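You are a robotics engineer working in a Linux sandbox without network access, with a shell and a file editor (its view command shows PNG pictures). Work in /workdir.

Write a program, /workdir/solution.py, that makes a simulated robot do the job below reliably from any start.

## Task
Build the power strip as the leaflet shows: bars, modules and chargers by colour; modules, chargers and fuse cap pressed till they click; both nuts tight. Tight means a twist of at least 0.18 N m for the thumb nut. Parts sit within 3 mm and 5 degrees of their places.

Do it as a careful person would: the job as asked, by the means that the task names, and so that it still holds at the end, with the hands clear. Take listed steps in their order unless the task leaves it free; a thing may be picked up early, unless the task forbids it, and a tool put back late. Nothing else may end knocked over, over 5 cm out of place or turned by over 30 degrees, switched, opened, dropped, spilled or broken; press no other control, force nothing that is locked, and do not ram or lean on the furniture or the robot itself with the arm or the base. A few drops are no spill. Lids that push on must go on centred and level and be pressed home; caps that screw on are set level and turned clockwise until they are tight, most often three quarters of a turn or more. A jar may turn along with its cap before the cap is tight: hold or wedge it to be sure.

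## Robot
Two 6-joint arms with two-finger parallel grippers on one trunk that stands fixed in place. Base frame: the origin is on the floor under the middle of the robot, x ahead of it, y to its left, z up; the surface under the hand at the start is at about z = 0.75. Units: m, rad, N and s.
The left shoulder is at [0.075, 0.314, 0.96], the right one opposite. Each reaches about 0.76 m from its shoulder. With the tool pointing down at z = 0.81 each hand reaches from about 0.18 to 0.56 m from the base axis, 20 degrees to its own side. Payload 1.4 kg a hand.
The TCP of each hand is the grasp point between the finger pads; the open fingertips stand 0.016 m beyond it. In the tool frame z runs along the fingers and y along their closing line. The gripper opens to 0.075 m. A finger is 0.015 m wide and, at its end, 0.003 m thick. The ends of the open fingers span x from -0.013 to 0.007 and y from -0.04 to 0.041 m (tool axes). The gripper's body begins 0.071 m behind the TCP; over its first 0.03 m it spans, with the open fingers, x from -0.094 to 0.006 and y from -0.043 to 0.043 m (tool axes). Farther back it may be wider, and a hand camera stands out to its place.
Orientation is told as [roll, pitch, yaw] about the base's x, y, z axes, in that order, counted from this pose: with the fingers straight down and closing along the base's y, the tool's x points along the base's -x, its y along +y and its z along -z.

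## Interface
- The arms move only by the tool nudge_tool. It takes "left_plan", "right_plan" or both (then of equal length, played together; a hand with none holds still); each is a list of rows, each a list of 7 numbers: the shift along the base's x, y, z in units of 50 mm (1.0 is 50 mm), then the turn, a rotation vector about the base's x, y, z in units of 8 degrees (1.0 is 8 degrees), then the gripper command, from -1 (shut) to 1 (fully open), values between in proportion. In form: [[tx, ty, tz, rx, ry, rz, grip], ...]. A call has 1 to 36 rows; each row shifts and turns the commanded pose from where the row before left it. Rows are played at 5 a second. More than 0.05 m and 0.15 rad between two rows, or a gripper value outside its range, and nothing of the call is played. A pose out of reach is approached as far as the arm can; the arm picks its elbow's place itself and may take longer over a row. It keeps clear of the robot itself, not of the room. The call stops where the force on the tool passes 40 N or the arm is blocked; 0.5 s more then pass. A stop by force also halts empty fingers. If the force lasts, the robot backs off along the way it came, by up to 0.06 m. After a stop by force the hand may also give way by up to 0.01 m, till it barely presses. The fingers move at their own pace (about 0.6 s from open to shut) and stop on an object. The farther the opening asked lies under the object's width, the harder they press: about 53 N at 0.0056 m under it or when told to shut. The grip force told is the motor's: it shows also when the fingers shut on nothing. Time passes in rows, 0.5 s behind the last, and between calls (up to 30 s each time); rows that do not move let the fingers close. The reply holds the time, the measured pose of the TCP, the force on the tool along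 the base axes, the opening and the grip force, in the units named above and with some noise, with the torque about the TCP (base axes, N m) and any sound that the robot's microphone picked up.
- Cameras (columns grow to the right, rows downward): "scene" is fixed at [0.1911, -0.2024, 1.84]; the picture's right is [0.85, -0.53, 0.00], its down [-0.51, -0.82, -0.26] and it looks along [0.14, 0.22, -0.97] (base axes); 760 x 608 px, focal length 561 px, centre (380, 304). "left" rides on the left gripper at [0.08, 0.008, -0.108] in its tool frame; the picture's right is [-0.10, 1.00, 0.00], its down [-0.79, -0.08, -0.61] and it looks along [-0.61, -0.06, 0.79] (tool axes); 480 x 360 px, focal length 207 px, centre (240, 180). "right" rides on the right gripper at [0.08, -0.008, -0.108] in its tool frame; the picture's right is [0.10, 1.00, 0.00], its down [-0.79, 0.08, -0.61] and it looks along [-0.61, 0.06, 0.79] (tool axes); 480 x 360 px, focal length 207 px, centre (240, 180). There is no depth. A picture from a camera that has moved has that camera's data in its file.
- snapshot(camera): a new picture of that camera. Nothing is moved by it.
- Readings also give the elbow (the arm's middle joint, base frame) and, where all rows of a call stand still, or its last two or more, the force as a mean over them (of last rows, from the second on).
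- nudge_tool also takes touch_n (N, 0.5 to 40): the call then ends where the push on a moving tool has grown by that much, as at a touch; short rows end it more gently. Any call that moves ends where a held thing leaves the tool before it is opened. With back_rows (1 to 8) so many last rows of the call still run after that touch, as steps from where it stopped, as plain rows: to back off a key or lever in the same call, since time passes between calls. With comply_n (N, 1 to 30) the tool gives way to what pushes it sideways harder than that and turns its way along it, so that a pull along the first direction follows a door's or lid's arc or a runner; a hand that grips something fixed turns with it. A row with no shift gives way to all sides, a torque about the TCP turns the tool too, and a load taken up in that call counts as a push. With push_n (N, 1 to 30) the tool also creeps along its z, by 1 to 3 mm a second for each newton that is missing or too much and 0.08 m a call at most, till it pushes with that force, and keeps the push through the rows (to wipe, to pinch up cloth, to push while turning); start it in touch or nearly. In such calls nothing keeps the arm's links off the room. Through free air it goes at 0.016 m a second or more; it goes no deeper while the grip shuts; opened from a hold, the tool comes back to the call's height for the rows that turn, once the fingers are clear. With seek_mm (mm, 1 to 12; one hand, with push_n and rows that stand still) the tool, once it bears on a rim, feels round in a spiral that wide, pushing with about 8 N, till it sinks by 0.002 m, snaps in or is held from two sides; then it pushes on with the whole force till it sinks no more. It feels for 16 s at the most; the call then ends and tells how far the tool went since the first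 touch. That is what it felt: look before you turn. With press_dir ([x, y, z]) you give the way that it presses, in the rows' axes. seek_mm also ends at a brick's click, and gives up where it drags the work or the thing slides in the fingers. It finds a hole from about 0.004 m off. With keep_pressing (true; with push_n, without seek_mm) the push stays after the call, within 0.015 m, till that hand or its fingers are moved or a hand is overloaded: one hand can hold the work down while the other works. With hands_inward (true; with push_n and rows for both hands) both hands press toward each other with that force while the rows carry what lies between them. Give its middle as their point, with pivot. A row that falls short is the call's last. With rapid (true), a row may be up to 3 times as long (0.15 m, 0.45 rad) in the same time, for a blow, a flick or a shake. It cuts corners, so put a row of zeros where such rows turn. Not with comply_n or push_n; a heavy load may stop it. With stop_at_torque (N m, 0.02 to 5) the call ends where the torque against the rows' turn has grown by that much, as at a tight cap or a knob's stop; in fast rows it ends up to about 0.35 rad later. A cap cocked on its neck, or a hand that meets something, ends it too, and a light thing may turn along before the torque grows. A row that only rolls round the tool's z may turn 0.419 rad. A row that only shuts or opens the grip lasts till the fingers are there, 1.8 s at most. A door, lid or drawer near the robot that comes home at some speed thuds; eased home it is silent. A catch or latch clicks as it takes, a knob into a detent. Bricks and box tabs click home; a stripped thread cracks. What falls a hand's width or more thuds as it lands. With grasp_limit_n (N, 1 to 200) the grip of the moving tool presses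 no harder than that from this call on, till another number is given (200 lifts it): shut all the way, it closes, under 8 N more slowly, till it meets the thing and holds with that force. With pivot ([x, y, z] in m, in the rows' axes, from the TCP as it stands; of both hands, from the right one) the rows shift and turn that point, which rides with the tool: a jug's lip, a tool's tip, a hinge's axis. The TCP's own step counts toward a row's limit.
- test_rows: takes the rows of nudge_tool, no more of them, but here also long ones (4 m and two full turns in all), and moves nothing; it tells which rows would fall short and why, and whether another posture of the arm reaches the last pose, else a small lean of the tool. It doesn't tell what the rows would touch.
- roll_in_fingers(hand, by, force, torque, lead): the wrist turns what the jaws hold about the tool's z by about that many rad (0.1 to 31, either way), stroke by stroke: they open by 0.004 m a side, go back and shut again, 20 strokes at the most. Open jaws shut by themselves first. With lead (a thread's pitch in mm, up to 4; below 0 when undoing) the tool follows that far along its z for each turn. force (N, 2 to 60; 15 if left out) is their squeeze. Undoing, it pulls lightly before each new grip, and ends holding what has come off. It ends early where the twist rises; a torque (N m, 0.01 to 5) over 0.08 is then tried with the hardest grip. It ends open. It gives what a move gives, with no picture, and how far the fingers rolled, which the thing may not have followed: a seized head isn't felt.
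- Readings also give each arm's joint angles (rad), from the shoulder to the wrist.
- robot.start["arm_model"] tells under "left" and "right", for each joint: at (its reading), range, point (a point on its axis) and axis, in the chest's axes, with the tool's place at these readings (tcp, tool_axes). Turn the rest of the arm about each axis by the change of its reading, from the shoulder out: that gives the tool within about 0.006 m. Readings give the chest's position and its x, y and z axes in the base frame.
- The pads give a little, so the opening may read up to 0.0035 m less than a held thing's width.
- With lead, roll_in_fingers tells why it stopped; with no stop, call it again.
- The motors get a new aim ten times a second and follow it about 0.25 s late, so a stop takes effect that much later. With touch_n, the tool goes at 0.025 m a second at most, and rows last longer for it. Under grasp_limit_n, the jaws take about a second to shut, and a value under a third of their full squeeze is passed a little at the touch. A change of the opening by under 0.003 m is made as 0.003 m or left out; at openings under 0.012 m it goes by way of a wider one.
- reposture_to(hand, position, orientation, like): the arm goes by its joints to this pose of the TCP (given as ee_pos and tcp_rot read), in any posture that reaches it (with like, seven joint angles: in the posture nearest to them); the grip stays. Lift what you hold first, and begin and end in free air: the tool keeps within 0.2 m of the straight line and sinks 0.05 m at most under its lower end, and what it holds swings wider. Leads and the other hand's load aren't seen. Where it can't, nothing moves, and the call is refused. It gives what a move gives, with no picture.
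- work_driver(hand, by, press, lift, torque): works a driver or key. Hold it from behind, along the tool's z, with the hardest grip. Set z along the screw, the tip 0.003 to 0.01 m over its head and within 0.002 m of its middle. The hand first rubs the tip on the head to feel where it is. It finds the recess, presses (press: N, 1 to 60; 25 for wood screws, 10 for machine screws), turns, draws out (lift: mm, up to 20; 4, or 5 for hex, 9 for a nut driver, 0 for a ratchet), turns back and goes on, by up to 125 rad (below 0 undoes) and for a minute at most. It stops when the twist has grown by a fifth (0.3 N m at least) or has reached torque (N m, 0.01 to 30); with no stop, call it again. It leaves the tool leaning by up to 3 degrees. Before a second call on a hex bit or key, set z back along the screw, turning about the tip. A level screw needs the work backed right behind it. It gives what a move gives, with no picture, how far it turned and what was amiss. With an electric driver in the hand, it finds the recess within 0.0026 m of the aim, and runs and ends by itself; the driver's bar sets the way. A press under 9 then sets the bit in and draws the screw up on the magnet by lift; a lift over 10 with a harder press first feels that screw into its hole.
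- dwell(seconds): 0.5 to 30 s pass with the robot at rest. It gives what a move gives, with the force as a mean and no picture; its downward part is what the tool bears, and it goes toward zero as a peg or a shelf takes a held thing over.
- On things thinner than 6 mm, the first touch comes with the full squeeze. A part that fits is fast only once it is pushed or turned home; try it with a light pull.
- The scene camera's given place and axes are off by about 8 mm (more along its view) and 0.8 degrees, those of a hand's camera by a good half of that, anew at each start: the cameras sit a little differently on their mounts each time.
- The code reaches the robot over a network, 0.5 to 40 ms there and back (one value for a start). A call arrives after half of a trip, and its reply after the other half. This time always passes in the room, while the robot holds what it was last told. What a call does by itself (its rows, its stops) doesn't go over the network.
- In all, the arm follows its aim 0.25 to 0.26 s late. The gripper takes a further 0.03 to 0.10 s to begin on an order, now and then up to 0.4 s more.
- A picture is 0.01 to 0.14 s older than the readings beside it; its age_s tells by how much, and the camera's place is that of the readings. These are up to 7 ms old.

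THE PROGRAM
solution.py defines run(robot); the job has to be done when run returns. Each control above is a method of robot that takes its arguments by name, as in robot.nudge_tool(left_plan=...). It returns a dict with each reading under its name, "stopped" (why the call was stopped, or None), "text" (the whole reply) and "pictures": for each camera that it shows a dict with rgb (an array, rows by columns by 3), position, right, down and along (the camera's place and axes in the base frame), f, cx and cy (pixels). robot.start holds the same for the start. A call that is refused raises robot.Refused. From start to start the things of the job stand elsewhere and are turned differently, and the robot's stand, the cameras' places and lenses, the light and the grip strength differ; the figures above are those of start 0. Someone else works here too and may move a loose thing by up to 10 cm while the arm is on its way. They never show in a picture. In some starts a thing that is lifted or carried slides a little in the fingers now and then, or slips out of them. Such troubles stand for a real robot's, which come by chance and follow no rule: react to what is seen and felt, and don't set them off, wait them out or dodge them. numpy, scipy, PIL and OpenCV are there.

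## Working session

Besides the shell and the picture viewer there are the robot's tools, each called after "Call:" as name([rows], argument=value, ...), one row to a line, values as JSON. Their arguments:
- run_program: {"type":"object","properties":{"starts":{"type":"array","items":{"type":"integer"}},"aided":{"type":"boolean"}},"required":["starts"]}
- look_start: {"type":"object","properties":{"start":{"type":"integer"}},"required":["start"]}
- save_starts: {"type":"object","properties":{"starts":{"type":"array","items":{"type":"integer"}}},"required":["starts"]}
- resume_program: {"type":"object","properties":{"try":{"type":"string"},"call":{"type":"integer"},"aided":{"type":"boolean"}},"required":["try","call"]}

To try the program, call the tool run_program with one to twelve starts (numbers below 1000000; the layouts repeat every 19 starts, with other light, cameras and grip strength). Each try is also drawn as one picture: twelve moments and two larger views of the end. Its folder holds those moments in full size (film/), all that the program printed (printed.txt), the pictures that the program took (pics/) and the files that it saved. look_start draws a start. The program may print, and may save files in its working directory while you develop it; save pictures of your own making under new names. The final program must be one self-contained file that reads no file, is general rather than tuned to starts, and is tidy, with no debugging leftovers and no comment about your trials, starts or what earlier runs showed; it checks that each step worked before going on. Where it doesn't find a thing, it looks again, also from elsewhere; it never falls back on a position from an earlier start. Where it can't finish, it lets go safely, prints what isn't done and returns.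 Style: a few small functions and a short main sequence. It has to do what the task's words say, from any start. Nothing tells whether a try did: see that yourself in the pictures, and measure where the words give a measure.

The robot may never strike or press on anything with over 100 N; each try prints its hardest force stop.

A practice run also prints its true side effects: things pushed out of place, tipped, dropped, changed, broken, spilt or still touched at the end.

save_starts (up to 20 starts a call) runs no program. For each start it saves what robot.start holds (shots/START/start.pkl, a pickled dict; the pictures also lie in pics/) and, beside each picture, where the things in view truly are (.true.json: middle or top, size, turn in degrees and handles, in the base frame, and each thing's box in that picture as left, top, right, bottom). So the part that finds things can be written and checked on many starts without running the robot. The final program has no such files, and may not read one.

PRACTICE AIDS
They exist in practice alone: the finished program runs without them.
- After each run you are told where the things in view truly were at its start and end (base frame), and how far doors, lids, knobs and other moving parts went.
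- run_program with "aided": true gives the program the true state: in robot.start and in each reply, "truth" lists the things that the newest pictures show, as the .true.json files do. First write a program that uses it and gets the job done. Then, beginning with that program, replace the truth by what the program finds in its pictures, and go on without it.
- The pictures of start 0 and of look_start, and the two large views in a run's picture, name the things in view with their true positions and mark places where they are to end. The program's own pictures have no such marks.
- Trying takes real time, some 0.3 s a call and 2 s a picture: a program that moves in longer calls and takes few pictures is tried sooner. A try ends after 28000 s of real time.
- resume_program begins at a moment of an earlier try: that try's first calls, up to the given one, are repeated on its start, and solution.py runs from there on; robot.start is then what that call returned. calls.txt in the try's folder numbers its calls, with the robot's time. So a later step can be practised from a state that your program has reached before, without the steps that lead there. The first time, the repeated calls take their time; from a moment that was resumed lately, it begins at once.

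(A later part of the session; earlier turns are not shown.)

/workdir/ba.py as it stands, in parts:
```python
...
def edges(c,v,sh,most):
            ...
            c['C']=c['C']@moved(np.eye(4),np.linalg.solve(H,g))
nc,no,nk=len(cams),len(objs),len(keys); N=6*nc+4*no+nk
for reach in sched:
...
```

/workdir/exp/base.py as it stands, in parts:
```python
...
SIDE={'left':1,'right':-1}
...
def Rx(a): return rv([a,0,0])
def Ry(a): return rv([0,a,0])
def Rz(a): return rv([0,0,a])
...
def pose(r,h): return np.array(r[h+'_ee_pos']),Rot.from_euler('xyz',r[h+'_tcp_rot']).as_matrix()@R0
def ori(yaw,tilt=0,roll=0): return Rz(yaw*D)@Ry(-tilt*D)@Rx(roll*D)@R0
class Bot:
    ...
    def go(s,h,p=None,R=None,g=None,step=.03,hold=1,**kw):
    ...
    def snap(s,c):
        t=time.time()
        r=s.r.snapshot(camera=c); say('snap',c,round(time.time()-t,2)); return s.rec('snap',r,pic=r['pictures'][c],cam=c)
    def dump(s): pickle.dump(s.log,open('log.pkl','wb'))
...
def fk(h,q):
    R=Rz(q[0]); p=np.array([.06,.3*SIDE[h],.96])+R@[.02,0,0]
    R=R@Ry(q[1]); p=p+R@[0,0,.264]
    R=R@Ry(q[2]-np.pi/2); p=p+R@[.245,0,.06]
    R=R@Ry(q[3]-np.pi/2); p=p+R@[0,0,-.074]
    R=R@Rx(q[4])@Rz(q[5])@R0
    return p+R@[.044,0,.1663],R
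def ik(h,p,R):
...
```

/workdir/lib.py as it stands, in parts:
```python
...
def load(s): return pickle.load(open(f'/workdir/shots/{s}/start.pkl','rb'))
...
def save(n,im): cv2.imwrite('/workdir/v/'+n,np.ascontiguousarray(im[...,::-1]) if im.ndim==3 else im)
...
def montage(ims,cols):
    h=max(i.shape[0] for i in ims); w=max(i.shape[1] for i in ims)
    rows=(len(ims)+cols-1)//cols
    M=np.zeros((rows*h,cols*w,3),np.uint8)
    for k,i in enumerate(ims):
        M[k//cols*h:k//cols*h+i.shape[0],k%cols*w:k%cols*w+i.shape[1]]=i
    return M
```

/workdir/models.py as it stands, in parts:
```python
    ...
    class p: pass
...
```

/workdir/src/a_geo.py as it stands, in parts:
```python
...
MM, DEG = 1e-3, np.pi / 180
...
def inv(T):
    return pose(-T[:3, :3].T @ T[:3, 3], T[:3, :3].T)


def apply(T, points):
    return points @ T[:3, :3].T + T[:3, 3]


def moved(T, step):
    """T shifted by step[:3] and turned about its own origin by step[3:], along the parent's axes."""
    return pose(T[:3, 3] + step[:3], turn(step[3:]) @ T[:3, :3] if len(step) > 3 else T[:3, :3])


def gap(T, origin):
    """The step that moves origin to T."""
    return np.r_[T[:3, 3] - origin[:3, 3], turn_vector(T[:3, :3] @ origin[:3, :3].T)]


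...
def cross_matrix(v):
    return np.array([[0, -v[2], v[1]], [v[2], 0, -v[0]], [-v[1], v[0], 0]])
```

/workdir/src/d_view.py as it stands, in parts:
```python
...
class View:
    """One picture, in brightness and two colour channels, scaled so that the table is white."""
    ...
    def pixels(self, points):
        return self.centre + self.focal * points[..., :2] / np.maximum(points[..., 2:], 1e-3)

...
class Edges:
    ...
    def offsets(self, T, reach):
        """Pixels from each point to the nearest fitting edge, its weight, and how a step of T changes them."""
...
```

View /workdir/v/a.png

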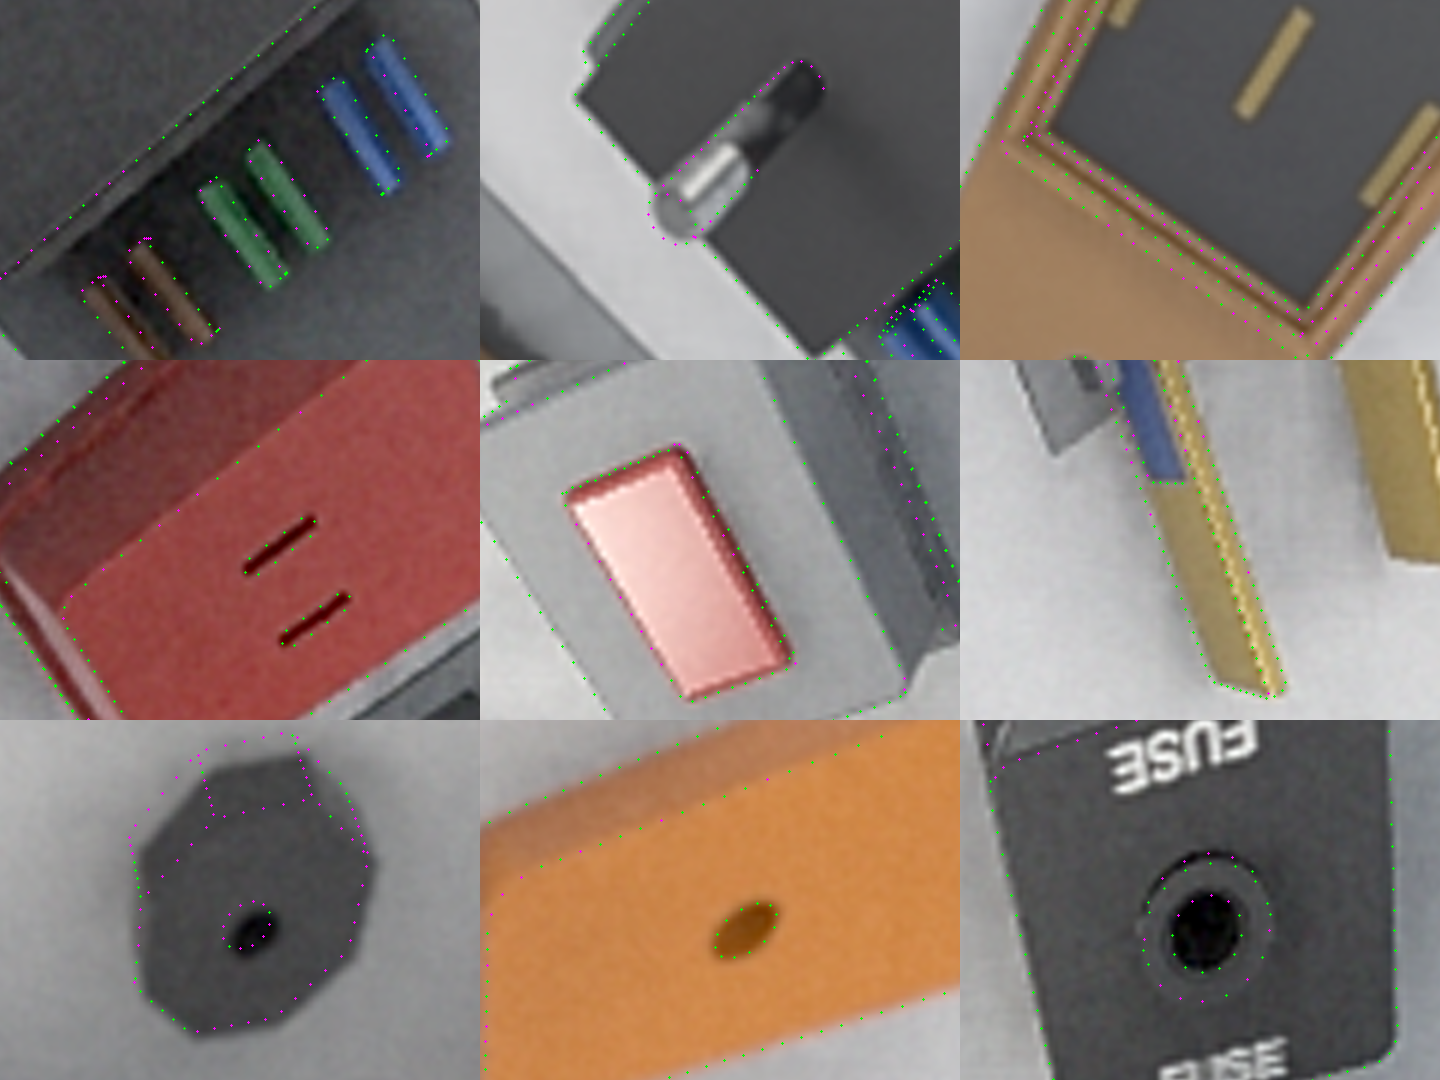

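```bash
cd /workdir; cat > t3.py <<'E'
import sys; sys.path.insert(0,'exp')
import base as B
from lib import *
from models import *
from scipy.optimize import least_squares
np.set_printoptions(precision=2,suppress=True,linewidth=220)
cams,objs,P=pickle.load(open('ba.pkl','rb'))
def FK(h,q): return pose(*B.fk(h,q))
def grav(h,q):
    def U(q):
        R=B.Rz(q[0]); p=np.zeros(3)
        R=R@B.Ry(q[1]); u=1.2*(p+R@[0,0,.132])[2]; p=p+R@[0,0,.264]
        R=R@B.Ry(q[2]-np.pi/2); u+=.85*(p+R@[.12,0,.05])[2]; p=p+R@[.245,0,.06]
        R=R@B.Ry(q[3]-np.pi/2); u+=.46*(p+R@[0,0,-.055])[2]; p=p+R@[0,0,-.074]
        R=R@B.Rx(q[4])@B.Rz(q[5])@B.R0; u+=.35*p[2]+.7*(p+R@[.005,0,.08])[2]
        return u*9.81
    return np.array([-(U(q+1e-5*e)-U(q))/1e-5 for e in np.eye(6)])
RES={}
for s in (0,3,12):
  for h in ('left','right'):
    cs=[c for c in cams if c['s']==s and c['h']==h]
    Ms=[inv(pose(*B.pose(c['r'],h)))@c['C0'] for c in cs]; M=moved(Ms[0],np.mean([gap(m,Ms[0]) for m in Ms],0))
    if s==0 or s==3: print(M[:3,3]*1e3,(M[:3,:3].T.ravel()*100))
    Q=np.array([B.ik(h,T[:3,3],T[:3,:3]) for c in cs for T in [c['C0']@inv(M)]]); G=np.array([grav(h,q) for q in Q])
    dirn=np.sign(np.diff(Q,axis=0,prepend=Q[:1]))
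    def res(x,mode):
        x=np.r_[x,np.zeros(60)]
        r=[]
        for c,q,g,dn in zip(cs,Q,G,dirn):
            dq=x[6:12].copy(); k=12; base=np.eye(4)
            for m in mode:
                if m=='g': dq+=x[k:k+6]*g
                if m=='b': base=moved(base,x[k:k+3])
                if m=='s': dq+=x[k:k+6]*np.tanh(g/.03)
                if m=='d': dq+=x[k:k+6]*dn
                if m=='l': dq+=x[k:k+6]*(q-Q.mean(0))
                k+=6
            Mx=moved(M,x[:6]); r.append(gap(c['C']@inv(Mx),base@FK(h,q+dq))*np.r_[[1e3]*3,[1/DEG]*3])
        return np.array(r)
    for mode in ('','b','g','gb','gs','gd','gl','gsd'):
        n=12+6*len(mode)
        f=least_squares(lambda x:np.r_[(res(x,mode)*[1,1,1,3,3,3]).ravel(),x*20],np.zeros(n),max_nfev=4)
        r=res(f.x,mode); RES[s,h,mode]=(f.x,r,Q,G)
        print(s,h,mode.ljust(4),r.std(0),*(['m',f.x[:3]*1e3,f.x[3:6]/DEG]+[f.x[k:k+6]/DEG for k in range(6,n,6)] if mode in('g','gsd') else []))
pickle.dump(RES,open('res.pkl','wb'))
E
time python3 t3.py
```

```text
[  80.44    5.97 -107.57] [ -9.63  99.53   0.   -78.71  -7.62 -61.21 -60.92  -5.9   79.08]
0 left      [0.79 1.36 1.18 0.39 0.29 0.17]
0 left b    [0.59 0.85 1.2  0.37 0.28 0.18]
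0 left g    [0.78 1.37 1.12 0.38 0.29 0.18] m [ 2.4   0.73 -9.02] [ 0.51  0.67 -1.17] [-0.62  0.48  1.   -0.35  2.11  0.26] [ 0.    0.   -0.22  0.53  1.42  0.53]
0 left gb   [0.63 0.78 1.13 0.38 0.24 0.18]
0 left gs   [0.8  1.35 1.11 0.38 0.28 0.17]
0 left gd   [0.8  1.11 1.11 0.37 0.29 0.12]
0 left gl   [0.62 0.92 1.16 0.38 0.27 0.19]
0 left gsd  [0.8  1.09 1.11 0.37 0.28 0.12] m [ 2.14  0.72 -9.46] [ 0.5   0.66 -1.14] [-0.59  0.29  0.54 -0.45  2.1   0.26] [ 0.   -0.01 -0.22  0.27  0.54 -0.01] [0.   0.29 0.54 0.1  0.15 0.04] [-0.14  0.03  0.03  0.05  0.08  0.02]
[  79.9    -6.84 -107.02] [  9.84  99.51  -0.02 -78.7    7.77 -61.2  -60.9    6.04  79.08]
0 right      [1.05 1.15 1.49 0.35 0.17 0.23]
0 right b    [1.05 1.06 1.51 0.35 0.17 0.23]
0 right g    [1.1  1.05 1.45 0.32 0.14 0.23] m [ 1.11 -9.42 -7.45] [-0.51 -0.29 -0.98] [-0.02 -0.68  0.92 -0.54 -0.01  2.04] [-0.    0.08 -0.06  0.58 -0.6   1.01]
0 right gb   [1.07 0.86 1.46 0.33 0.15 0.23]
0 right gs   [1.1  1.04 1.45 0.32 0.14 0.22]
0 right gd   [0.86 0.78 1.45 0.32 0.14 0.23]
0 right gl   [1.05 0.86 1.43 0.32 0.14 0.24]
0 right gsd  [0.86 0.76 1.45 0.33 0.14 0.22] m [ 1.3  -9.67 -7.86] [-0.52 -0.28 -0.94] [ 0.01 -0.28  0.43 -0.59 -0.03  2.03] [-0.    0.07 -0.05  0.46 -0.34 -0.02] [ 0.   -0.28  0.43  0.05  0.01  0.28] [-0.13  0.    0.01  0.   -0.01 -0.03]
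[  80.4     5.99 -107.52] [ -9.77  99.52   0.12 -78.7   -7.66 -61.21 -60.91  -6.08  79.08]
3 left      [1.86 3.52 2.23 0.38 0.38 0.17]
3 left b    [1.58 1.17 1.21 0.28 0.3  0.17]
3 left g    [1.58 3.49 1.23 0.42 0.43 0.16] m [-0.87  5.23 -4.75] [0.13 0.27 1.11] [ 1.61  4.25 -4.75  3.96 -0.44 -0.58] [-0.   -0.17  0.37  0.49 -2.49  1.24]
3 left gb   [1.55 1.07 1.23 0.26 0.26 0.17]
3 left gs   [1.55 3.46 1.23 0.42 0.41 0.18]
3 left gd   [1.57 2.54 1.18 0.41 0.44 0.24]
3 left gl   [1.91 2.13 1.29 0.37 0.38 0.35]
3 left gsd  [1.51 2.53 1.17 0.41 0.43 0.24] m [-0.69  4.24 -4.89] [0.09 0.29 0.63] [ 1.59  2.04 -2.86  3.97 -0.49 -1.06] [ 0.   -0.14  0.54  0.2   1.12 -0.03] [ 0.    2.04 -2.86  0.16 -0.28  0.56] [-0.29  0.08  0.22  0.13 -0.09  0.03]
[  79.9    -6.88 -107.03] [  9.69  99.53   0.02 -78.75   7.69 -61.15 -60.86   5.91  79.13]
3 right      [1.2  1.34 1.58 0.33 0.25 0.16]
3 right b    [0.8  0.96 1.18 0.32 0.21 0.15]
3 right g    [0.85 1.28 1.26 0.35 0.28 0.16] m [-0.17  0.23  3.54] [ 0.04 -0.3   0.82] [ 0.17 -2.77  2.77 -2.32 -0.17 -0.6 ] [-0.    0.14 -0.1   0.49  2.08  0.75]
3 right gb   [0.78 0.8  1.11 0.32 0.22 0.15]
3 right gs   [0.84 1.28 1.26 0.35 0.28 0.15]
3 right gd   [0.86 1.28 1.25 0.35 0.28 0.14]
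3 right gl   [0.79 0.98 1.27 0.35 0.28 0.19]
3 right gsd  [0.85 1.28 1.25 0.35 0.28 0.14] m [-0.15  0.11  3.67] [ 0.05 -0.3   0.8 ] [ 0.18 -1.41  1.45 -2.34 -0.17 -0.63] [ 0.    0.15 -0.13  0.53  0.36 -0.01] [-0.   -1.41  1.45  0.04  0.16  0.13] [-0.01 -0.03 -0.03  0.    0.02 -0.04]
12 left      [1.33 1.69 1.72 0.35 0.26 0.26]
12 left b    [0.76 1.48 1.39 0.31 0.26 0.26]
12 left g    [1.01 1.67 1.53 0.29 0.31 0.26] m [-4.16  1.53  1.79] [ 0.05 -0.14  0.49] [-0.6  -1.68  2.23 -2.49 -0.36 -1.56] [ 0.    0.12 -0.15  0.19  1.84  0.06]
12 left gb   [0.7  1.4  1.43 0.26 0.26 0.26]
12 left gs   [1.   1.67 1.52 0.29 0.32 0.26]
12 left gd   [1.04 1.65 1.5  0.3  0.31 0.26]
12 left gl   [1.04 1.51 1.48 0.28 0.32 0.27]
12 left gsd  [1.02 1.66 1.5  0.3  0.31 0.26] m [-4.14  1.56  1.75] [ 0.06 -0.13  0.51] [-0.6  -0.82  1.3  -2.53 -0.36 -1.55] [ 0.    0.12 -0.22  0.43  2.36  0.  ] [ 0.   -0.82  1.3  -0.08 -0.02 -0.04] [ 0.    0.01 -0.02 -0.01  0.04 -0.02]
12 right      [1.96 2.95 2.1  0.34 0.27 0.21]
12 right b    [1.09 1.02 1.06 0.24 0.24 0.19]
12 right g    [1.39 2.78 1.29 0.45 0.23 0.2 ] m [-3.11 -1.63 -1.32] [-0.02  0.08  2.95] [ 1.22 -4.33  3.07 -4.32 -1.75 -1.58] [ 0.    0.22  0.18 -0.24  3.57 -0.52]
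12 right gb   [1.14 0.89 1.   0.24 0.16 0.19]
12 right gs   [1.38 2.78 1.27 0.45 0.22 0.21]
12 right gd   [1.43 2.75 1.26 0.45 0.23 0.18]
12 right gl   [1.56 1.75 1.11 0.38 0.24 0.37]
12 right gsd  [1.42 2.73 1.23 0.45 0.23 0.2 ] m [-3.1  -1.88 -2.05] [-0.05  0.1   2.82] [ 1.22 -2.11  1.68 -4.52 -1.77 -1.72] [-0.    0.22  0.14 -0.58  3.17 -0.05] [-0.   -2.11  1.68  0.19  0.01 -0.41] [-0.01 -0.06 -0.07  0.05 -0.04 -0.12]
real	0m27.779s
user	0m27.418s
sys	0m0.152s
```

```bash
cd /workdir; cat > t4.py <<'E'
exec(open('t3.py').read().split('RES={}')[0])
for s in (0,3,12):
  for h in ('left','right'):
    cs=[c for c in cams if c['s']==s and c['h']==h]
    Ms=[inv(pose(*B.pose(c['r'],h)))@c['C0'] for c in cs]; M=moved(Ms[0],np.mean([gap(m,Ms[0]) for m in Ms],0))
    Ts=[c['C0']@inv(M) for c in cs]; pm=np.mean([T[:3,3] for T in Ts],0)
    Q=np.array([B.ik(h,T[:3,3],T[:3,:3]) for T in Ts]); G=np.array([grav(h,q) for q in Q])
    dirn=np.sign(np.diff(Q,axis=0,prepend=Q[:1]))
    sz=dict(j=6,g=6,b=3,r=3,s=6,d=6,L=9,Q=9,q=36)
    def res(x,mode):
        r=[]
        for c,q,g,dn,T in zip(cs,Q,G,dirn,Ts):
            dq=np.zeros(6); k=6; e=np.zeros(6)
            for m in mode:
                a=x[k:k+sz[m]]; k+=sz[m]
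                if m=='j': dq+=a
                if m=='g': dq+=a*g
                if m=='b': e[:3]+=a
                if m=='r': e[3:]+=a
                if m=='L': e[:3]+=a.reshape(3,3)@(T[:3,3]-pm)
                if m=='Q': e[3:]+=a.reshape(3,3)@(T[:3,3]-pm)*5
                if m=='s': dq+=a*np.tanh(g/.03)
                if m=='d': dq+=a*dn
            Mx=moved(M,x[:6]); r.append(gap(c['C']@inv(Mx)@pose([0,0,.09]),moved(FK(h,q+dq),e)@pose([0,0,.09]))*np.r_[[1e3]*3,[1/DEG]*3])
        return np.array(r)
    for mode in ('jb','br','brj','brjd','brjdg','brjds','brjdL'):
        n=6+sum(sz[m] for m in mode)
        f=least_squares(lambda x:np.r_[(res(x,mode)*[1,1,1,2,2,2]).ravel(),x*20],np.zeros(n),max_nfev=4)
        f=least_squares(lambda x:np.r_[(res(x,mode)*[1,1,1,2,2,2]).ravel(),x*10],f.x,max_nfev=5,loss='soft_l1',f_scale=.5)
        r=res(f.x,mode)
        print(s,h,mode.ljust(6),np.median(abs(r),0)*1.48,*(['m',f.x[:3]*1e3,f.x[3:6]/DEG,'b',f.x[6:9]*1e3,'r',f.x[9:12]/DEG]+[f.x[k:k+6]/DEG for k in range(12,n,6)] if mode in('brjd',) else []))
E
time python3 t4.py
```

```text
0 left jb     [0.6  1.03 1.18 0.35 0.35 0.23]
0 left br     [1.79 0.89 1.45 0.26 0.66 0.25]
0 left brj    [0.52 0.58 1.2  0.15 0.31 0.18]
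0 left brjd   [0.52 0.5  1.13 0.17 0.31 0.09] m [  2.05   0.25 -10.95] [ 0.46  0.62 -1.47] b [ 3.64 -2.11 -0.68] r [ 0.43 -0.94 -0.3 ] [-0.22  0.32  0.41  0.16  1.37 -0.04] [-0.07  0.01 -0.02 -0.02 -0.03 -0.02]
0 left brjdg  [0.61 0.52 1.14 0.14 0.33 0.09]
0 left brjds  [0.49 0.46 1.06 0.17 0.26 0.09]
0 left brjdL  [0.28 0.43 0.48 0.08 0.25 0.08]
0 right jb     [1.08 1.04 1.62 0.43 0.3  0.22]
0 right br     [1.25 1.8  1.57 0.34 0.22 0.17]
0 right brj    [0.9  0.68 1.44 0.17 0.2  0.15]
0 right brjd   [0.5  0.33 1.49 0.16 0.23 0.07] m [  0.5  -11.53 -11.61] [-0.55 -0.09 -1.59] b [ 1.94  0.04 -1.77] r [-0.45 -1.26  0.08] [-0.19  0.42  0.44 -0.12  0.97  1.23] [-0.12  0.01  0.01  0.01 -0.02 -0.07]
0 right brjdg  [0.6  0.41 1.3  0.1  0.21 0.06]
0 right brjds  [0.49 0.37 1.28 0.14 0.23 0.06]
0 right brjdL  [0.39 0.3  0.42 0.16 0.17 0.07]
3 left jb     [0.8  1.23 1.62 0.26 0.4  0.19]
3 left br     [2.22 5.25 2.97 0.95 0.6  0.2 ]
3 left brj    [0.88 0.86 1.5  0.16 0.27 0.14]
3 left brjd   [0.56 0.43 1.15 0.15 0.3  0.08] m [-0.73  2.59 -9.58] [ 0.03  0.24 -0.42] b [16.11  1.84 -8.42] r [ 0.56 -1.23 -0.29] [ 0.62  0.67 -0.56  4.62 -1.41 -0.74] [-0.13 -0.03  0.03  0.   -0.01 -0.06]
3 left brjdg  [0.59 0.36 1.21 0.09 0.24 0.08]
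3 left brjds  [0.49 0.42 1.25 0.14 0.24 0.08]
3 left brjdL  [0.54 0.59 0.44 0.18 0.23 0.06]
3 right jb     [0.66 1.16 1.18 0.32 0.38 0.17]
3 right br     [0.79 0.86 1.25 0.14 0.23 0.15]
3 right brj    [0.65 0.61 0.79 0.13 0.25 0.17]
3 right brjd   [0.4  0.43 1.01 0.13 0.19 0.08] m [-0.9  -1.19 -0.04] [-0.06 -0.22  0.43] b [-4.2  -1.59 -1.53] r [-0.35 -1.12 -0.01] [-0.22  0.11  0.26 -1.24  0.65 -0.86] [-0.1   0.    0.02  0.01 -0.02 -0.03]
3 right brjdg  [0.43 0.43 1.05 0.12 0.14 0.07]
3 right brjds  [0.38 0.45 1.05 0.11 0.17 0.09]
3 right brjdL  [0.41 0.41 0.35 0.09 0.2  0.09]
12 left jb     [0.56 0.67 0.97 0.36 0.26 0.24]
12 left br     [2.01 1.1  2.51 0.27 0.33 0.29]
12 left brj    [0.52 0.58 0.8  0.19 0.15 0.21]
12 left brjd   [0.41 0.43 0.75 0.18 0.17 0.13] m [-5.37  2.95  1.7 ] [ 0.12 -0.13  0.82] b [-7.51 -0.9   0.73] r [ 0.53 -0.71 -0.3 ] [ 0.3   0.71 -0.21 -1.87 -1.18 -1.58] [-0.09 -0.   -0.03 -0.   -0.02 -0.  ]
12 left brjdg  [0.47 0.42 0.75 0.11 0.14 0.12]
12 left brjds  [0.44 0.43 0.74 0.14 0.13 0.11]
12 left brjdL  [0.3  0.36 0.29 0.18 0.15 0.12]
12 right jb     [0.74 1.46 1.22 0.3  0.3  0.21]
12 right br     [1.94 2.56 2.48 0.5  0.18 0.23]
12 right brj    [0.62 0.93 1.09 0.09 0.24 0.2 ]
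12 right brjd   [0.43 0.41 1.15 0.11 0.25 0.08] m [-3.13 -3.72 -3.87] [-0.03  0.12  1.94] b [-12.2   -2.36  -5.  ] r [-0.49 -0.87  0.2 ] [ 0.17  0.1  -0.36 -2.44 -0.81 -1.92] [-0.13  0.02  0.02  0.01 -0.04 -0.05]
12 right brjdg  [0.45 0.37 1.05 0.15 0.21 0.08]
12 right brjds  [0.5  0.32 1.14 0.08 0.25 0.08]
12 right brjdL  [0.29 0.3  0.46 0.12 0.25 0.08]
real	1m1.149s
user	1m0.212s
sys	0m0.114s
```

```bash
cd /workdir; cat > t5.py <<'E'
exec(open('ba.py').read().split('nc,no,nk=')[0])
np.set_printoptions(precision=4,suppress=True,linewidth=220)
OBS=[]
for c in cams:
    v=View(c['pic']); A=[];O=[];Wt=[];Pw=[];UV=[];AC=[];K=[]
    for k,E,T in edges(c,v,sh,700):
        o,w,J=E.offsets(T,2); w=w/(1+(o/.7)**2)
        Jc=-np.c_[J[:,:3],J[:,3:]+np.cross(T[:3,3],J[:,:3])]
        pc=apply(T,E.points); xy=pc[:,:2]/pc[:,2:]; rad=(xy*E.across).sum(1)*v.focal
        A.append(np.c_[Jc,rad,rad*(xy**2).sum(1),E.across]);O.append(o);Wt.append(w)
        Pw.append(E.points);UV.append(v.pixels(pc)+o[:,None]*E.across);AC.append(E.across);K.append(np.full(len(o),k))
    A,O,Wt=np.vstack(A),np.concatenate(O),np.concatenate(Wt)
    H=A.T@(A*Wt[:,None]); g=A.T@(Wt*O); Hi=np.linalg.inv(H[:6,:6])
    c['S']=H[6:,6:]-H[6:,:6]@Hi@H[:6,6:]; c['g']=g[6:]-H[6:,:6]@Hi@g[:6]
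for s in (0,3,12):
  for h in ('left','right'):
    cs=[c for c in cams if c['s']==s and c['h']==h]
    S=sum(c['S'] for c in cs); print(s,h,np.linalg.solve(S,sum(c['g'] for c in cs)),np.sqrt(np.diag(np.linalg.inv(S)))*.4)
E
time python3 t5.py
```

```text
0 left [ 0.0001 -0.0005  0.0101  0.2348] [0.0004 0.0001 0.0266 0.0789]
0 right [-0.0012 -0.0003  0.3067 -0.1898] [0.0003 0.0001 0.0277 0.0684]
3 left [-0.0015 -0.0006 -0.1162 -0.2581] [0.0003 0.0001 0.0267 0.0687]
3 right [-0.0022 -0.      0.1338 -0.5554] [0.0003 0.0001 0.0252 0.0677]
12 left [-0.0017 -0.0003 -0.1398 -0.2873] [0.0003 0.0001 0.0261 0.0628]
12 right [-0.0004 -0.0004  0.1111  0.1003] [0.0003 0.0001 0.0262 0.0706]
real	0m27.578s
user	0m25.080s
sys	0m1.048s
```

```bash
cd /workdir; cat > t6.py <<'E'
exec(open('t3.py').read().split('RES={}')[0])
def frames(h,q):
    F=[pose([.06,.3*B.SIDE[h],.92])]
    F.append(F[-1]@pose((0,0,0),B.Rz(q[0]))@pose([.02,0,.04]))
    F.append(F[-1]@pose((0,0,0),B.Ry(q[1]))@pose([0,0,.264]))
    F.append(F[-1]@pose((0,0,0),B.Ry(q[2]-np.pi/2))@pose([.245,0,.06]))
    F.append(F[-1]@pose((0,0,0),B.Ry(q[3]-np.pi/2))@pose([0,0,-.074]))
    F.append(F[-1]@pose((0,0,0),B.Rx(q[4])))
    F.append(F[-1]@pose((0,0,0),B.Rz(q[5])@B.R0)@pose([.044,0,.1663]))
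    return F
def tw(F,p):
    R=F[:3,:3]; return np.block([[R,-cross_matrix(p-F[:3,3])@R],[np.zeros((3,3)),R]])
SC=np.r_[[1e3]*3,[1/DEG]*3]
DATA=[]
for s in (0,3,12):
  for h in ('left','right'):
    cs=[c for c in cams if c['s']==s and c['h']==h]
    Ms=[inv(pose(*B.pose(c['r'],h)))@c['C0'] for c in cs]; M=moved(Ms[0],np.mean([gap(m,Ms[0]) for m in Ms],0))
    Ts=[c['C0']@inv(M) for c in cs]
    Q=np.array([B.ik(h,T[:3,3],T[:3,:3]) for T in Ts]); G=np.array([grav(h,q) for q in Q]); dirn=np.sign(np.diff(Q,axis=0,prepend=Q[:1]))
    def res(x): return np.array([gap(c['C']@inv(moved(M,x[:6])),moved(FK(h,q+x[6:12]),x[12:15])) for c,q in zip(cs,Q)])
    x=least_squares(lambda x:np.r_[(res(x)*SC*[1,1,1,3,3,3]).ravel(),x*20],np.zeros(15),max_nfev=5).x
    rows=[]
    for q,g,dn,c in zip(Q,G,dirn,cs):
        F=frames(h,q+x[6:12]); p=F[-1][:3,3]; W=[tw(f,p) for f in F]
        w6=tw(F[5],p)[:,5]
        J=np.c_[W[0][:,5],W[1][:,4],W[2][:,4],W[3][:,4],W[4][:,3],w6]
        lag=(B.ik(h,*c['r']['cmd'][h])-q)/.005
        rows.append(dict(j=J,m=W[6],b=W[0][:,:3],B=W[0][:,3:],g=J*g,s=J*np.tanh(g/.03),d=J*dn,D=J*lag,l=J*(q-Q.mean(0)),h=np.c_[J*np.sin(q),J*np.cos(q)],H=np.c_[J*np.sin(2*q),J*np.cos(2*q)],r=np.eye(6)[:,3:],
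          t=np.hstack([w[:,:3] for w in W[1:6]]),a=np.hstack([w[:,3:] for w in W[1:6]]),
          L=np.vstack([np.kron(np.eye(3),p-[.4,0,.88]),np.zeros((3,9))])))
    DATA.append((s,h,x,res(x),rows,Q))
def fit(mode,show=False):
    out=[]
    for s,h,x,r,rows,Q in DATA:
        w=SC*[1,1,1,3,3,3]/.3
        A=np.array([np.hstack([row[m] for m in mode]) for row in rows])*w[:,None]; y=r*w
        Hh=np.einsum('nik,nil->kl',A,A)+np.eye(A.shape[2])/.02**2; g=np.einsum('nik,ni->k',A,y)
        out+=[(yy-a@np.linalg.solve(Hh-a.T@a,g-a.T@yy))/w*SC for a,yy in zip(A,y)]
        if show:
            z=np.linalg.solve(Hh,g); k=0; o=[]
            for m in mode:
                n=rows[0][m].shape[1]; v=z[k:k+n]+{'j':x[6:12],'b':x[12:15]}.get(m,0); k+=n
                if m in show: o+=[m,v*(1e3 if m in 'bt' else SC if m=='m' else 1/DEG)]
            print(s,h,*o)
    print(mode.ljust(10),np.median(np.abs(out),0)*1.48,np.std(out,0))
if __name__=='__main__':
  for mode in 'jmb jmbd jmbdB jmbdr jmbdrB jmbdt jmbda jmbdtaB jmbdtaBg jmbdtaBgr jmbdl jmbdh jmbdhH jmbdBh jmbdrL jmbdrLgs jmbdtaBgsh'.split(): fit(mode)
E
time python3 t6.py
```

```text
jmb        [0.93 1.11 1.35 0.34 0.27 0.21] [1.17 1.22 1.34 0.33 0.26 0.21]
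jmbd       [0.92 0.85 1.37 0.34 0.23 0.17] [1.09 1.01 1.35 0.34 0.27 0.19]
jmbdB      [0.71 0.57 0.54 0.14 0.22 0.1 ] [0.98 0.86 0.61 0.18 0.26 0.13]
jmbdr      [0.77 0.59 1.39 0.18 0.25 0.1 ] [1.06 0.87 1.35 0.21 0.27 0.13]
jmbdrB     [0.69 0.57 0.58 0.15 0.24 0.1 ] [0.97 0.86 0.61 0.19 0.26 0.13]
jmbdt      [0.69 0.78 1.37 0.32 0.25 0.17] [1.04 0.91 1.31 0.34 0.28 0.19]
jmbda      [0.67 0.61 1.36 0.31 0.25 0.13] [0.98 0.88 1.35 0.34 0.28 0.14]
jmbdtaB    [0.58 0.64 0.55 0.15 0.21 0.12] [0.98 0.88 0.63 0.18 0.25 0.13]
jmbdtaBg   [0.59 0.63 0.52 0.14 0.18 0.12] [0.98 0.86 0.64 0.17 0.22 0.13]
jmbdtaBgr  [0.61 0.64 0.63 0.13 0.18 0.12] [0.98 0.86 0.66 0.17 0.22 0.13]
jmbdl      [0.87 0.75 1.39 0.32 0.25 0.19] [1.14 0.97 1.38 0.34 0.25 0.2 ]
jmbdh      [0.87 0.77 1.4  0.33 0.26 0.21] [1.12 1.   1.41 0.34 0.26 0.2 ]
jmbdhH     [0.96 0.8  1.4  0.32 0.27 0.21] [1.07 1.03 1.46 0.35 0.27 0.22]
jmbdBh     [0.68 0.6  0.52 0.12 0.2  0.11] [0.98 0.87 0.63 0.17 0.25 0.14]
jmbdrL     [0.64 0.58 0.6  0.16 0.22 0.1 ] [1.01 0.87 0.61 0.19 0.26 0.13]
jmbdrLgs   [0.54 0.58 0.5  0.12 0.17 0.1 ] [0.97 0.86 0.61 0.17 0.22 0.13]
jmbdtaBgsh [0.48 0.63 0.52 0.12 0.17 0.12] [0.92 0.91 0.65 0.17 0.22 0.15]
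real	0m3.578s
user	0m3.672s
sys	0m0.063s
```

```bash
cd /workdir; cat > t7.py <<'E'
from t6 import *
fit('jmbB',show='jmbB')
im=np.full((6*150,3*400,3),255,np.uint8)
for n,(s,h,x,r,rows,Q) in enumerate(DATA):
    w=SC*[1,1,1,3,3,3]/.3
    A=np.array([np.hstack([row[m] for m in 'jmbB']) for row in rows])*w[:,None]; y=r*w
    z=np.linalg.solve(np.einsum('nik,nil->kl',A,A)+np.eye(A.shape[2])/.02**2,np.einsum('nik,ni->k',A,y))
    e=np.array([np.linalg.solve(row['j'],(yy-a@z)/w) for row,a,yy in zip(rows,A,y)])/DEG
    G=np.array([grav(h,q) for q in Q]); dq=np.diff(Q,axis=0,prepend=Q[:1])
    col=[(255,0,0),(0,150,0),(0,0,255),(200,0,200),(0,180,180),(0,0,0)][n]
    print(e.std(0))
    for j in range(6):
        for c,xs in enumerate((G[:,j]/[1,12,8,1.2,.6,.05][j],dq[:,j]/1.2,(np.arange(36)-18)/20)):
            cv2.rectangle(im,(c*400,j*150),(c*400+400,j*150+150),(150,150,150)); cv2.line(im,(c*400+200,j*150),(c*400+200,j*150+150),(220,220,220))
            for a,b in zip(xs,e[:,j]): cv2.circle(im,(int(c*400+200+np.clip(a,-1,1)*195),int(j*150+75-np.clip(b,-.7,.7)*100)),2,col,-1)
save('a.png',im)
E
python3 t7.py
```

```text
0 left j [-0.45  1.31  0.63 -0.53  1.48  0.13] m [-0.1   0.19 -0.32 -0.03 -0.03  0.07] b [ 2.64 -1.82 -0.39] B [ 0.14 -1.32  0.11]
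0 right j [-0.13  1.05  0.93 -0.85  0.93  1.97] m [-0.17 -0.28  0.39  0.06  0.15  0.01] b [ 0.94  0.42 -0.72] B [-0.17 -1.4  -0.11]
3 left j [ 0.41  1.51 -0.5   4.46 -1.04 -0.61] m [-0.16  0.17  0.2  -0.01 -0.05 -0.01] b [ 15.62   1.93 -10.02] B [-0.07 -1.51  0.05]
3 right j [-0.17  0.95  0.44 -1.84  0.55 -0.36] m [-0.2  -0.31  0.65  0.07  0.02  0.06] b [-5.4  -1.53 -3.12] B [-0.04 -1.37 -0.04]
12 left j [ 0.03  0.82  0.23 -2.15 -1.14 -1.79] m [-0.23  0.34  0.36 -0.01  0.08 -0.02] b [-6.27 -0.49  0.85] B [ 0.31 -0.87  0.07]
12 right j [ 0.29  0.64  0.36 -3.26 -0.98 -1.52] m [-0.06 -0.14 -0.05  0.02 -0.02  0.  ] b [-12.06  -1.92  -2.87] B [-0.09 -1.09 -0.07]
jmbB       [0.79 0.9  0.6  0.15 0.22 0.18] [1.06 1.   0.63 0.19 0.26 0.17]
[0.16 0.27 0.43 0.36 0.2  0.19]
[0.23 0.2  0.35 0.31 0.26 0.16]
[0.19 0.58 1.14 0.73 0.16 0.12]
[0.15 0.33 0.66 0.53 0.18 0.12]
[0.15 0.6  1.14 0.89 0.17 0.28]
[0.19 0.37 0.59 0.42 0.14 0.14]
```

View /workdir/v/a.png

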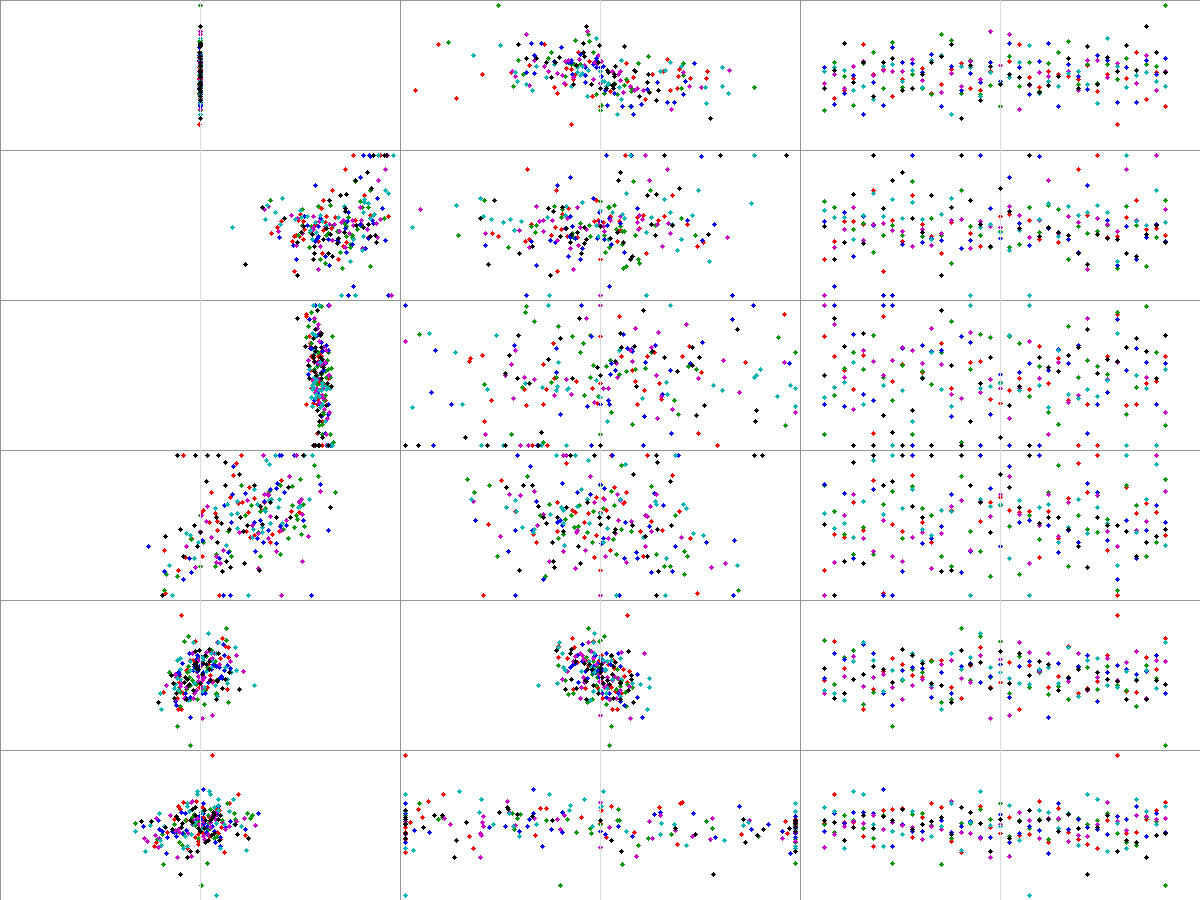

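```bash
cd /workdir; cat > exp/e4.py <<'E'
def run(robot):
    b=Bot(robot)
    try:
        b.go('right',[.25,-.4,.95],ori(0))
        for p,R in (([.40,.1,.86],ori(-20,10)),([.45,.0,.85],ori(30,10)),([.40,.15,.88],ori(0,0)),([.40,.15,.86],ori(0,0))):
            b.go('left',p,R,step=.04,hold=0); b.snap('left')
            for k in range(4):
                robot.dwell(seconds=.5); b.snap('left')
        b.go('left',[.38,.02,.90],ori(-90,25),g=-1)
        for yaw in (0,-45,-75,45,120):
            b.go('right',[.38,-.1,.84],ori(yaw,0),g=0,hold=3); b.snap('left')
        b.go('right',[.38,-.1,.84],ori(90,0),g=-1,hold=3); b.snap('left')
    finally: b.dump()
E
cat exp/base.py exp/e4.py > solution.py
```

```text
(no output)
```

Call:
run_program(starts=[3], aided=true)

```text
start 3: the program ran to its end; ended at 45 s after 54 calls; force stops 0; side effects: none; picture: runs/006_start3/film.png
truly, at the start (base frame, m): strip chassis middle [0.438, 0.021, 0.784], turned -87.0 degrees; brown bus bar middle [0.546, 0.212, 0.761], turned -87.0 degrees; green bus bar middle [0.61, 0.211, 0.751], turned -87.0 degrees; blue bus bar middle [0.513, 0.21, 0.761], turned -87.0 degrees; module deck middle [0.567, -0.182, 0.766], turned -87.0 degrees; face plate middle [0.303, 0.011, 0.764], turned -85.0 degrees; end block middle [0.323, -0.413, 0.76], turned -152.0 degrees; end block middle [0.485, -0.289, 0.76], turned -168.0 degrees; fuse module middle [0.372, 0.393, 0.766], turned -97.0 degrees; lamp module middle [0.371, 0.267, 0.765], turned -87.0 degrees; white socket module middle [0.275, 0.397, 0.764], turned 56.0 degrees; red socket module middle [0.443, 0.289, 0.764], turned -91.0 degrees; blue socket module middle [0.3, 0.26, 0.764], turned -51.0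 degrees; usb module middle [0.449, 0.505, 0.764], turned 151.0 degrees; thumb nut middle [0.349, -0.251, 0.758], turned 94.0 degrees; thumb nut middle [0.345, -0.304, 0.758], turned 135.0 degrees
truly, at the end (base frame, m): strip chassis middle [0.438, 0.021, 0.784], turned -87.0 degrees; brown bus bar middle [0.546, 0.212, 0.761], turned -87.0 degrees; green bus bar middle [0.61, 0.211, 0.751], turned -87.0 degrees; blue bus bar middle [0.513, 0.21, 0.761], turned -87.0 degrees; module deck middle [0.567, -0.182, 0.766], turned -87.0 degrees; face plate middle [0.303, 0.011, 0.764], turned -85.0 degrees; end block middle [0.323, -0.413, 0.76], turned -152.0 degrees; end block middle [0.485, -0.289, 0.76], turned -168.0 degrees; fuse module middle [0.372, 0.393, 0.766], turned -97.0 degrees; lamp module middle [0.371, 0.267, 0.765], turned -87.0 degrees; red socket module middle [0.443, 0.289, 0.764], turned -91.0 degrees; blue socket module middle [0.3, 0.26, 0.764], turned -51.0 degrees; usb module middle [0.449, 0.505, 0.764], turned 151.0 degrees; thumb nut middle [0.349, -0.251, 0.758], turned 94.0 degrees; thumb nut middle [0.345, -0.304, 0.758], turned 135.0 degrees; white test charger middle [0.274, -0.33, 0.761], turned -151.0 degrees
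```

```bash
cd /workdir; python3 - <<'E'
from lib import *
L=pickle.load(open('runs/006_start3/log.pkl','rb'))
P=[d['pic'] for d in L if d['tag']=='snap']
for k in range(4):
    ref=P[5*k+4]; g=cv2.cvtColor(ref['rgb'],cv2.COLOR_RGB2GRAY); m=np.zeros_like(g); m[:140]=1
    pts=cv2.goodFeaturesToTrack(g,60,.05,5,mask=m)
    for p in P[5*k:5*k+4]:
        q,_,_=cv2.calcOpticalFlowPyrLK(g,cv2.cvtColor(p['rgb'],cv2.COLOR_RGB2GRAY),pts,None)
        print(p['age_s'],np.median(q-pts,0).round(2),((p['position']-ref['position'])*1e3).round(1),end=' | ')
    print()
save('a.png',montage([(255*(p['rgb'][::-1,::-1]/255.)**.6).astype(np.uint8) for p in P[20:]],3))
E
```

```text
0.046 [[0.2  0.44]] [ 0.4  0.6 -0.1] | 0.045 [[0.11 0.05]] [0. 0. 0.] | 0.045 [[ 0.04 -0.01]] [0. 0. 0.] | 0.021 [[ 0.02 -0.  ]] [0. 0. 0.] | 
0.032 [[0.12 0.22]] [ 0.1  0.  -1. ] | 0.031 [[-0.01 -0.01]] [0. 0. 0.] | 0.031 [[-0.01 -0.01]] [0. 0. 0.] | 0.04 [[-0.   -0.01]] [0. 0. 0.] | 
0.017 [[-0.01 -0.16]] [-0.5 -1.1 -0.2] | 0.016 [[-0.01  0.  ]] [0. 0. 0.] | 0.015 [[-0.02 -0.  ]] [0. 0. 0.] | 0.015 [[-0.01  0.01]] [0. 0. 0.] | 
0.046 [[0.11 0.14]] [ 0.3  0.3 -0.3] | 0.045 [[ 0.02 -0.07]] [0. 0. 0.] | 0.044 [[-0.    0.04]] [0. 0. 0.] | 0.043 [[ 0.02 -0.05]] [0. 0. 0.] | 
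```

View /workdir/v/a.png

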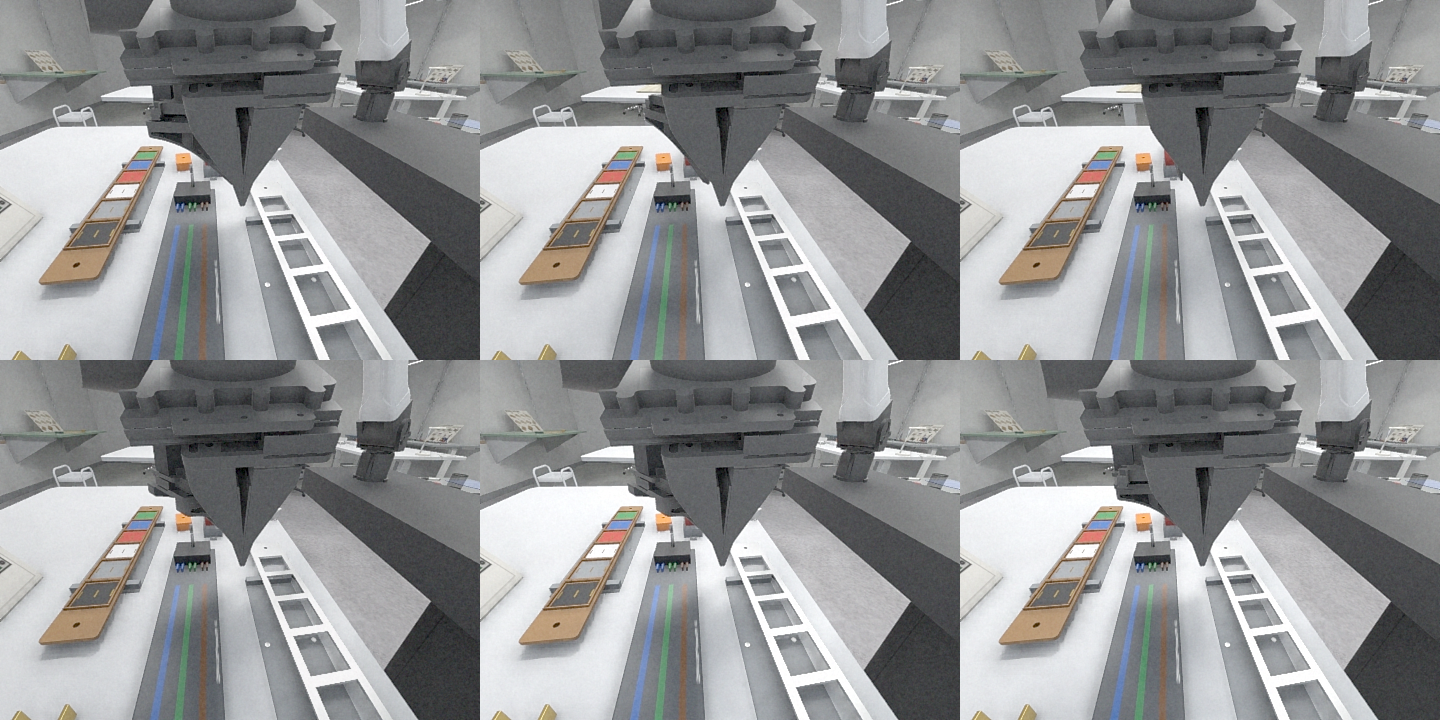

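```bash
cd /workdir
python3 - <<'E'
from lib import *
L=pickle.load(open('runs/004_start12/log.pkl','rb'))
P=[d['pic'] for d in L if 'finger' in d and d['cam']=='left']
ims=[]
for p in (P[0],P[4]):
    im=cv2.resize((255*(p['rgb']/255.)**.55).astype(np.uint8)[140:340,60:450],None,fx=3.5,fy=3.5,interpolation=cv2.INTER_CUBIC)
    for x in range(80,450,20): cv2.putText(im,str(x),(int((x-60)*3.5)-12,12),0,.4,(255,0,0)); [cv2.circle(im,(int((x-60)*3.5),int((y-140)*3.5)),1,(255,0,0),-1) for y in range(160,340,20)]
    for y in range(160,340,20): cv2.putText(im,str(y),(0,int((y-140)*3.5)+4),0,.4,(255,0,0))
    ims.append(im)
save('a.png',montage(ims,1))
E
```

```text
(no output)
```

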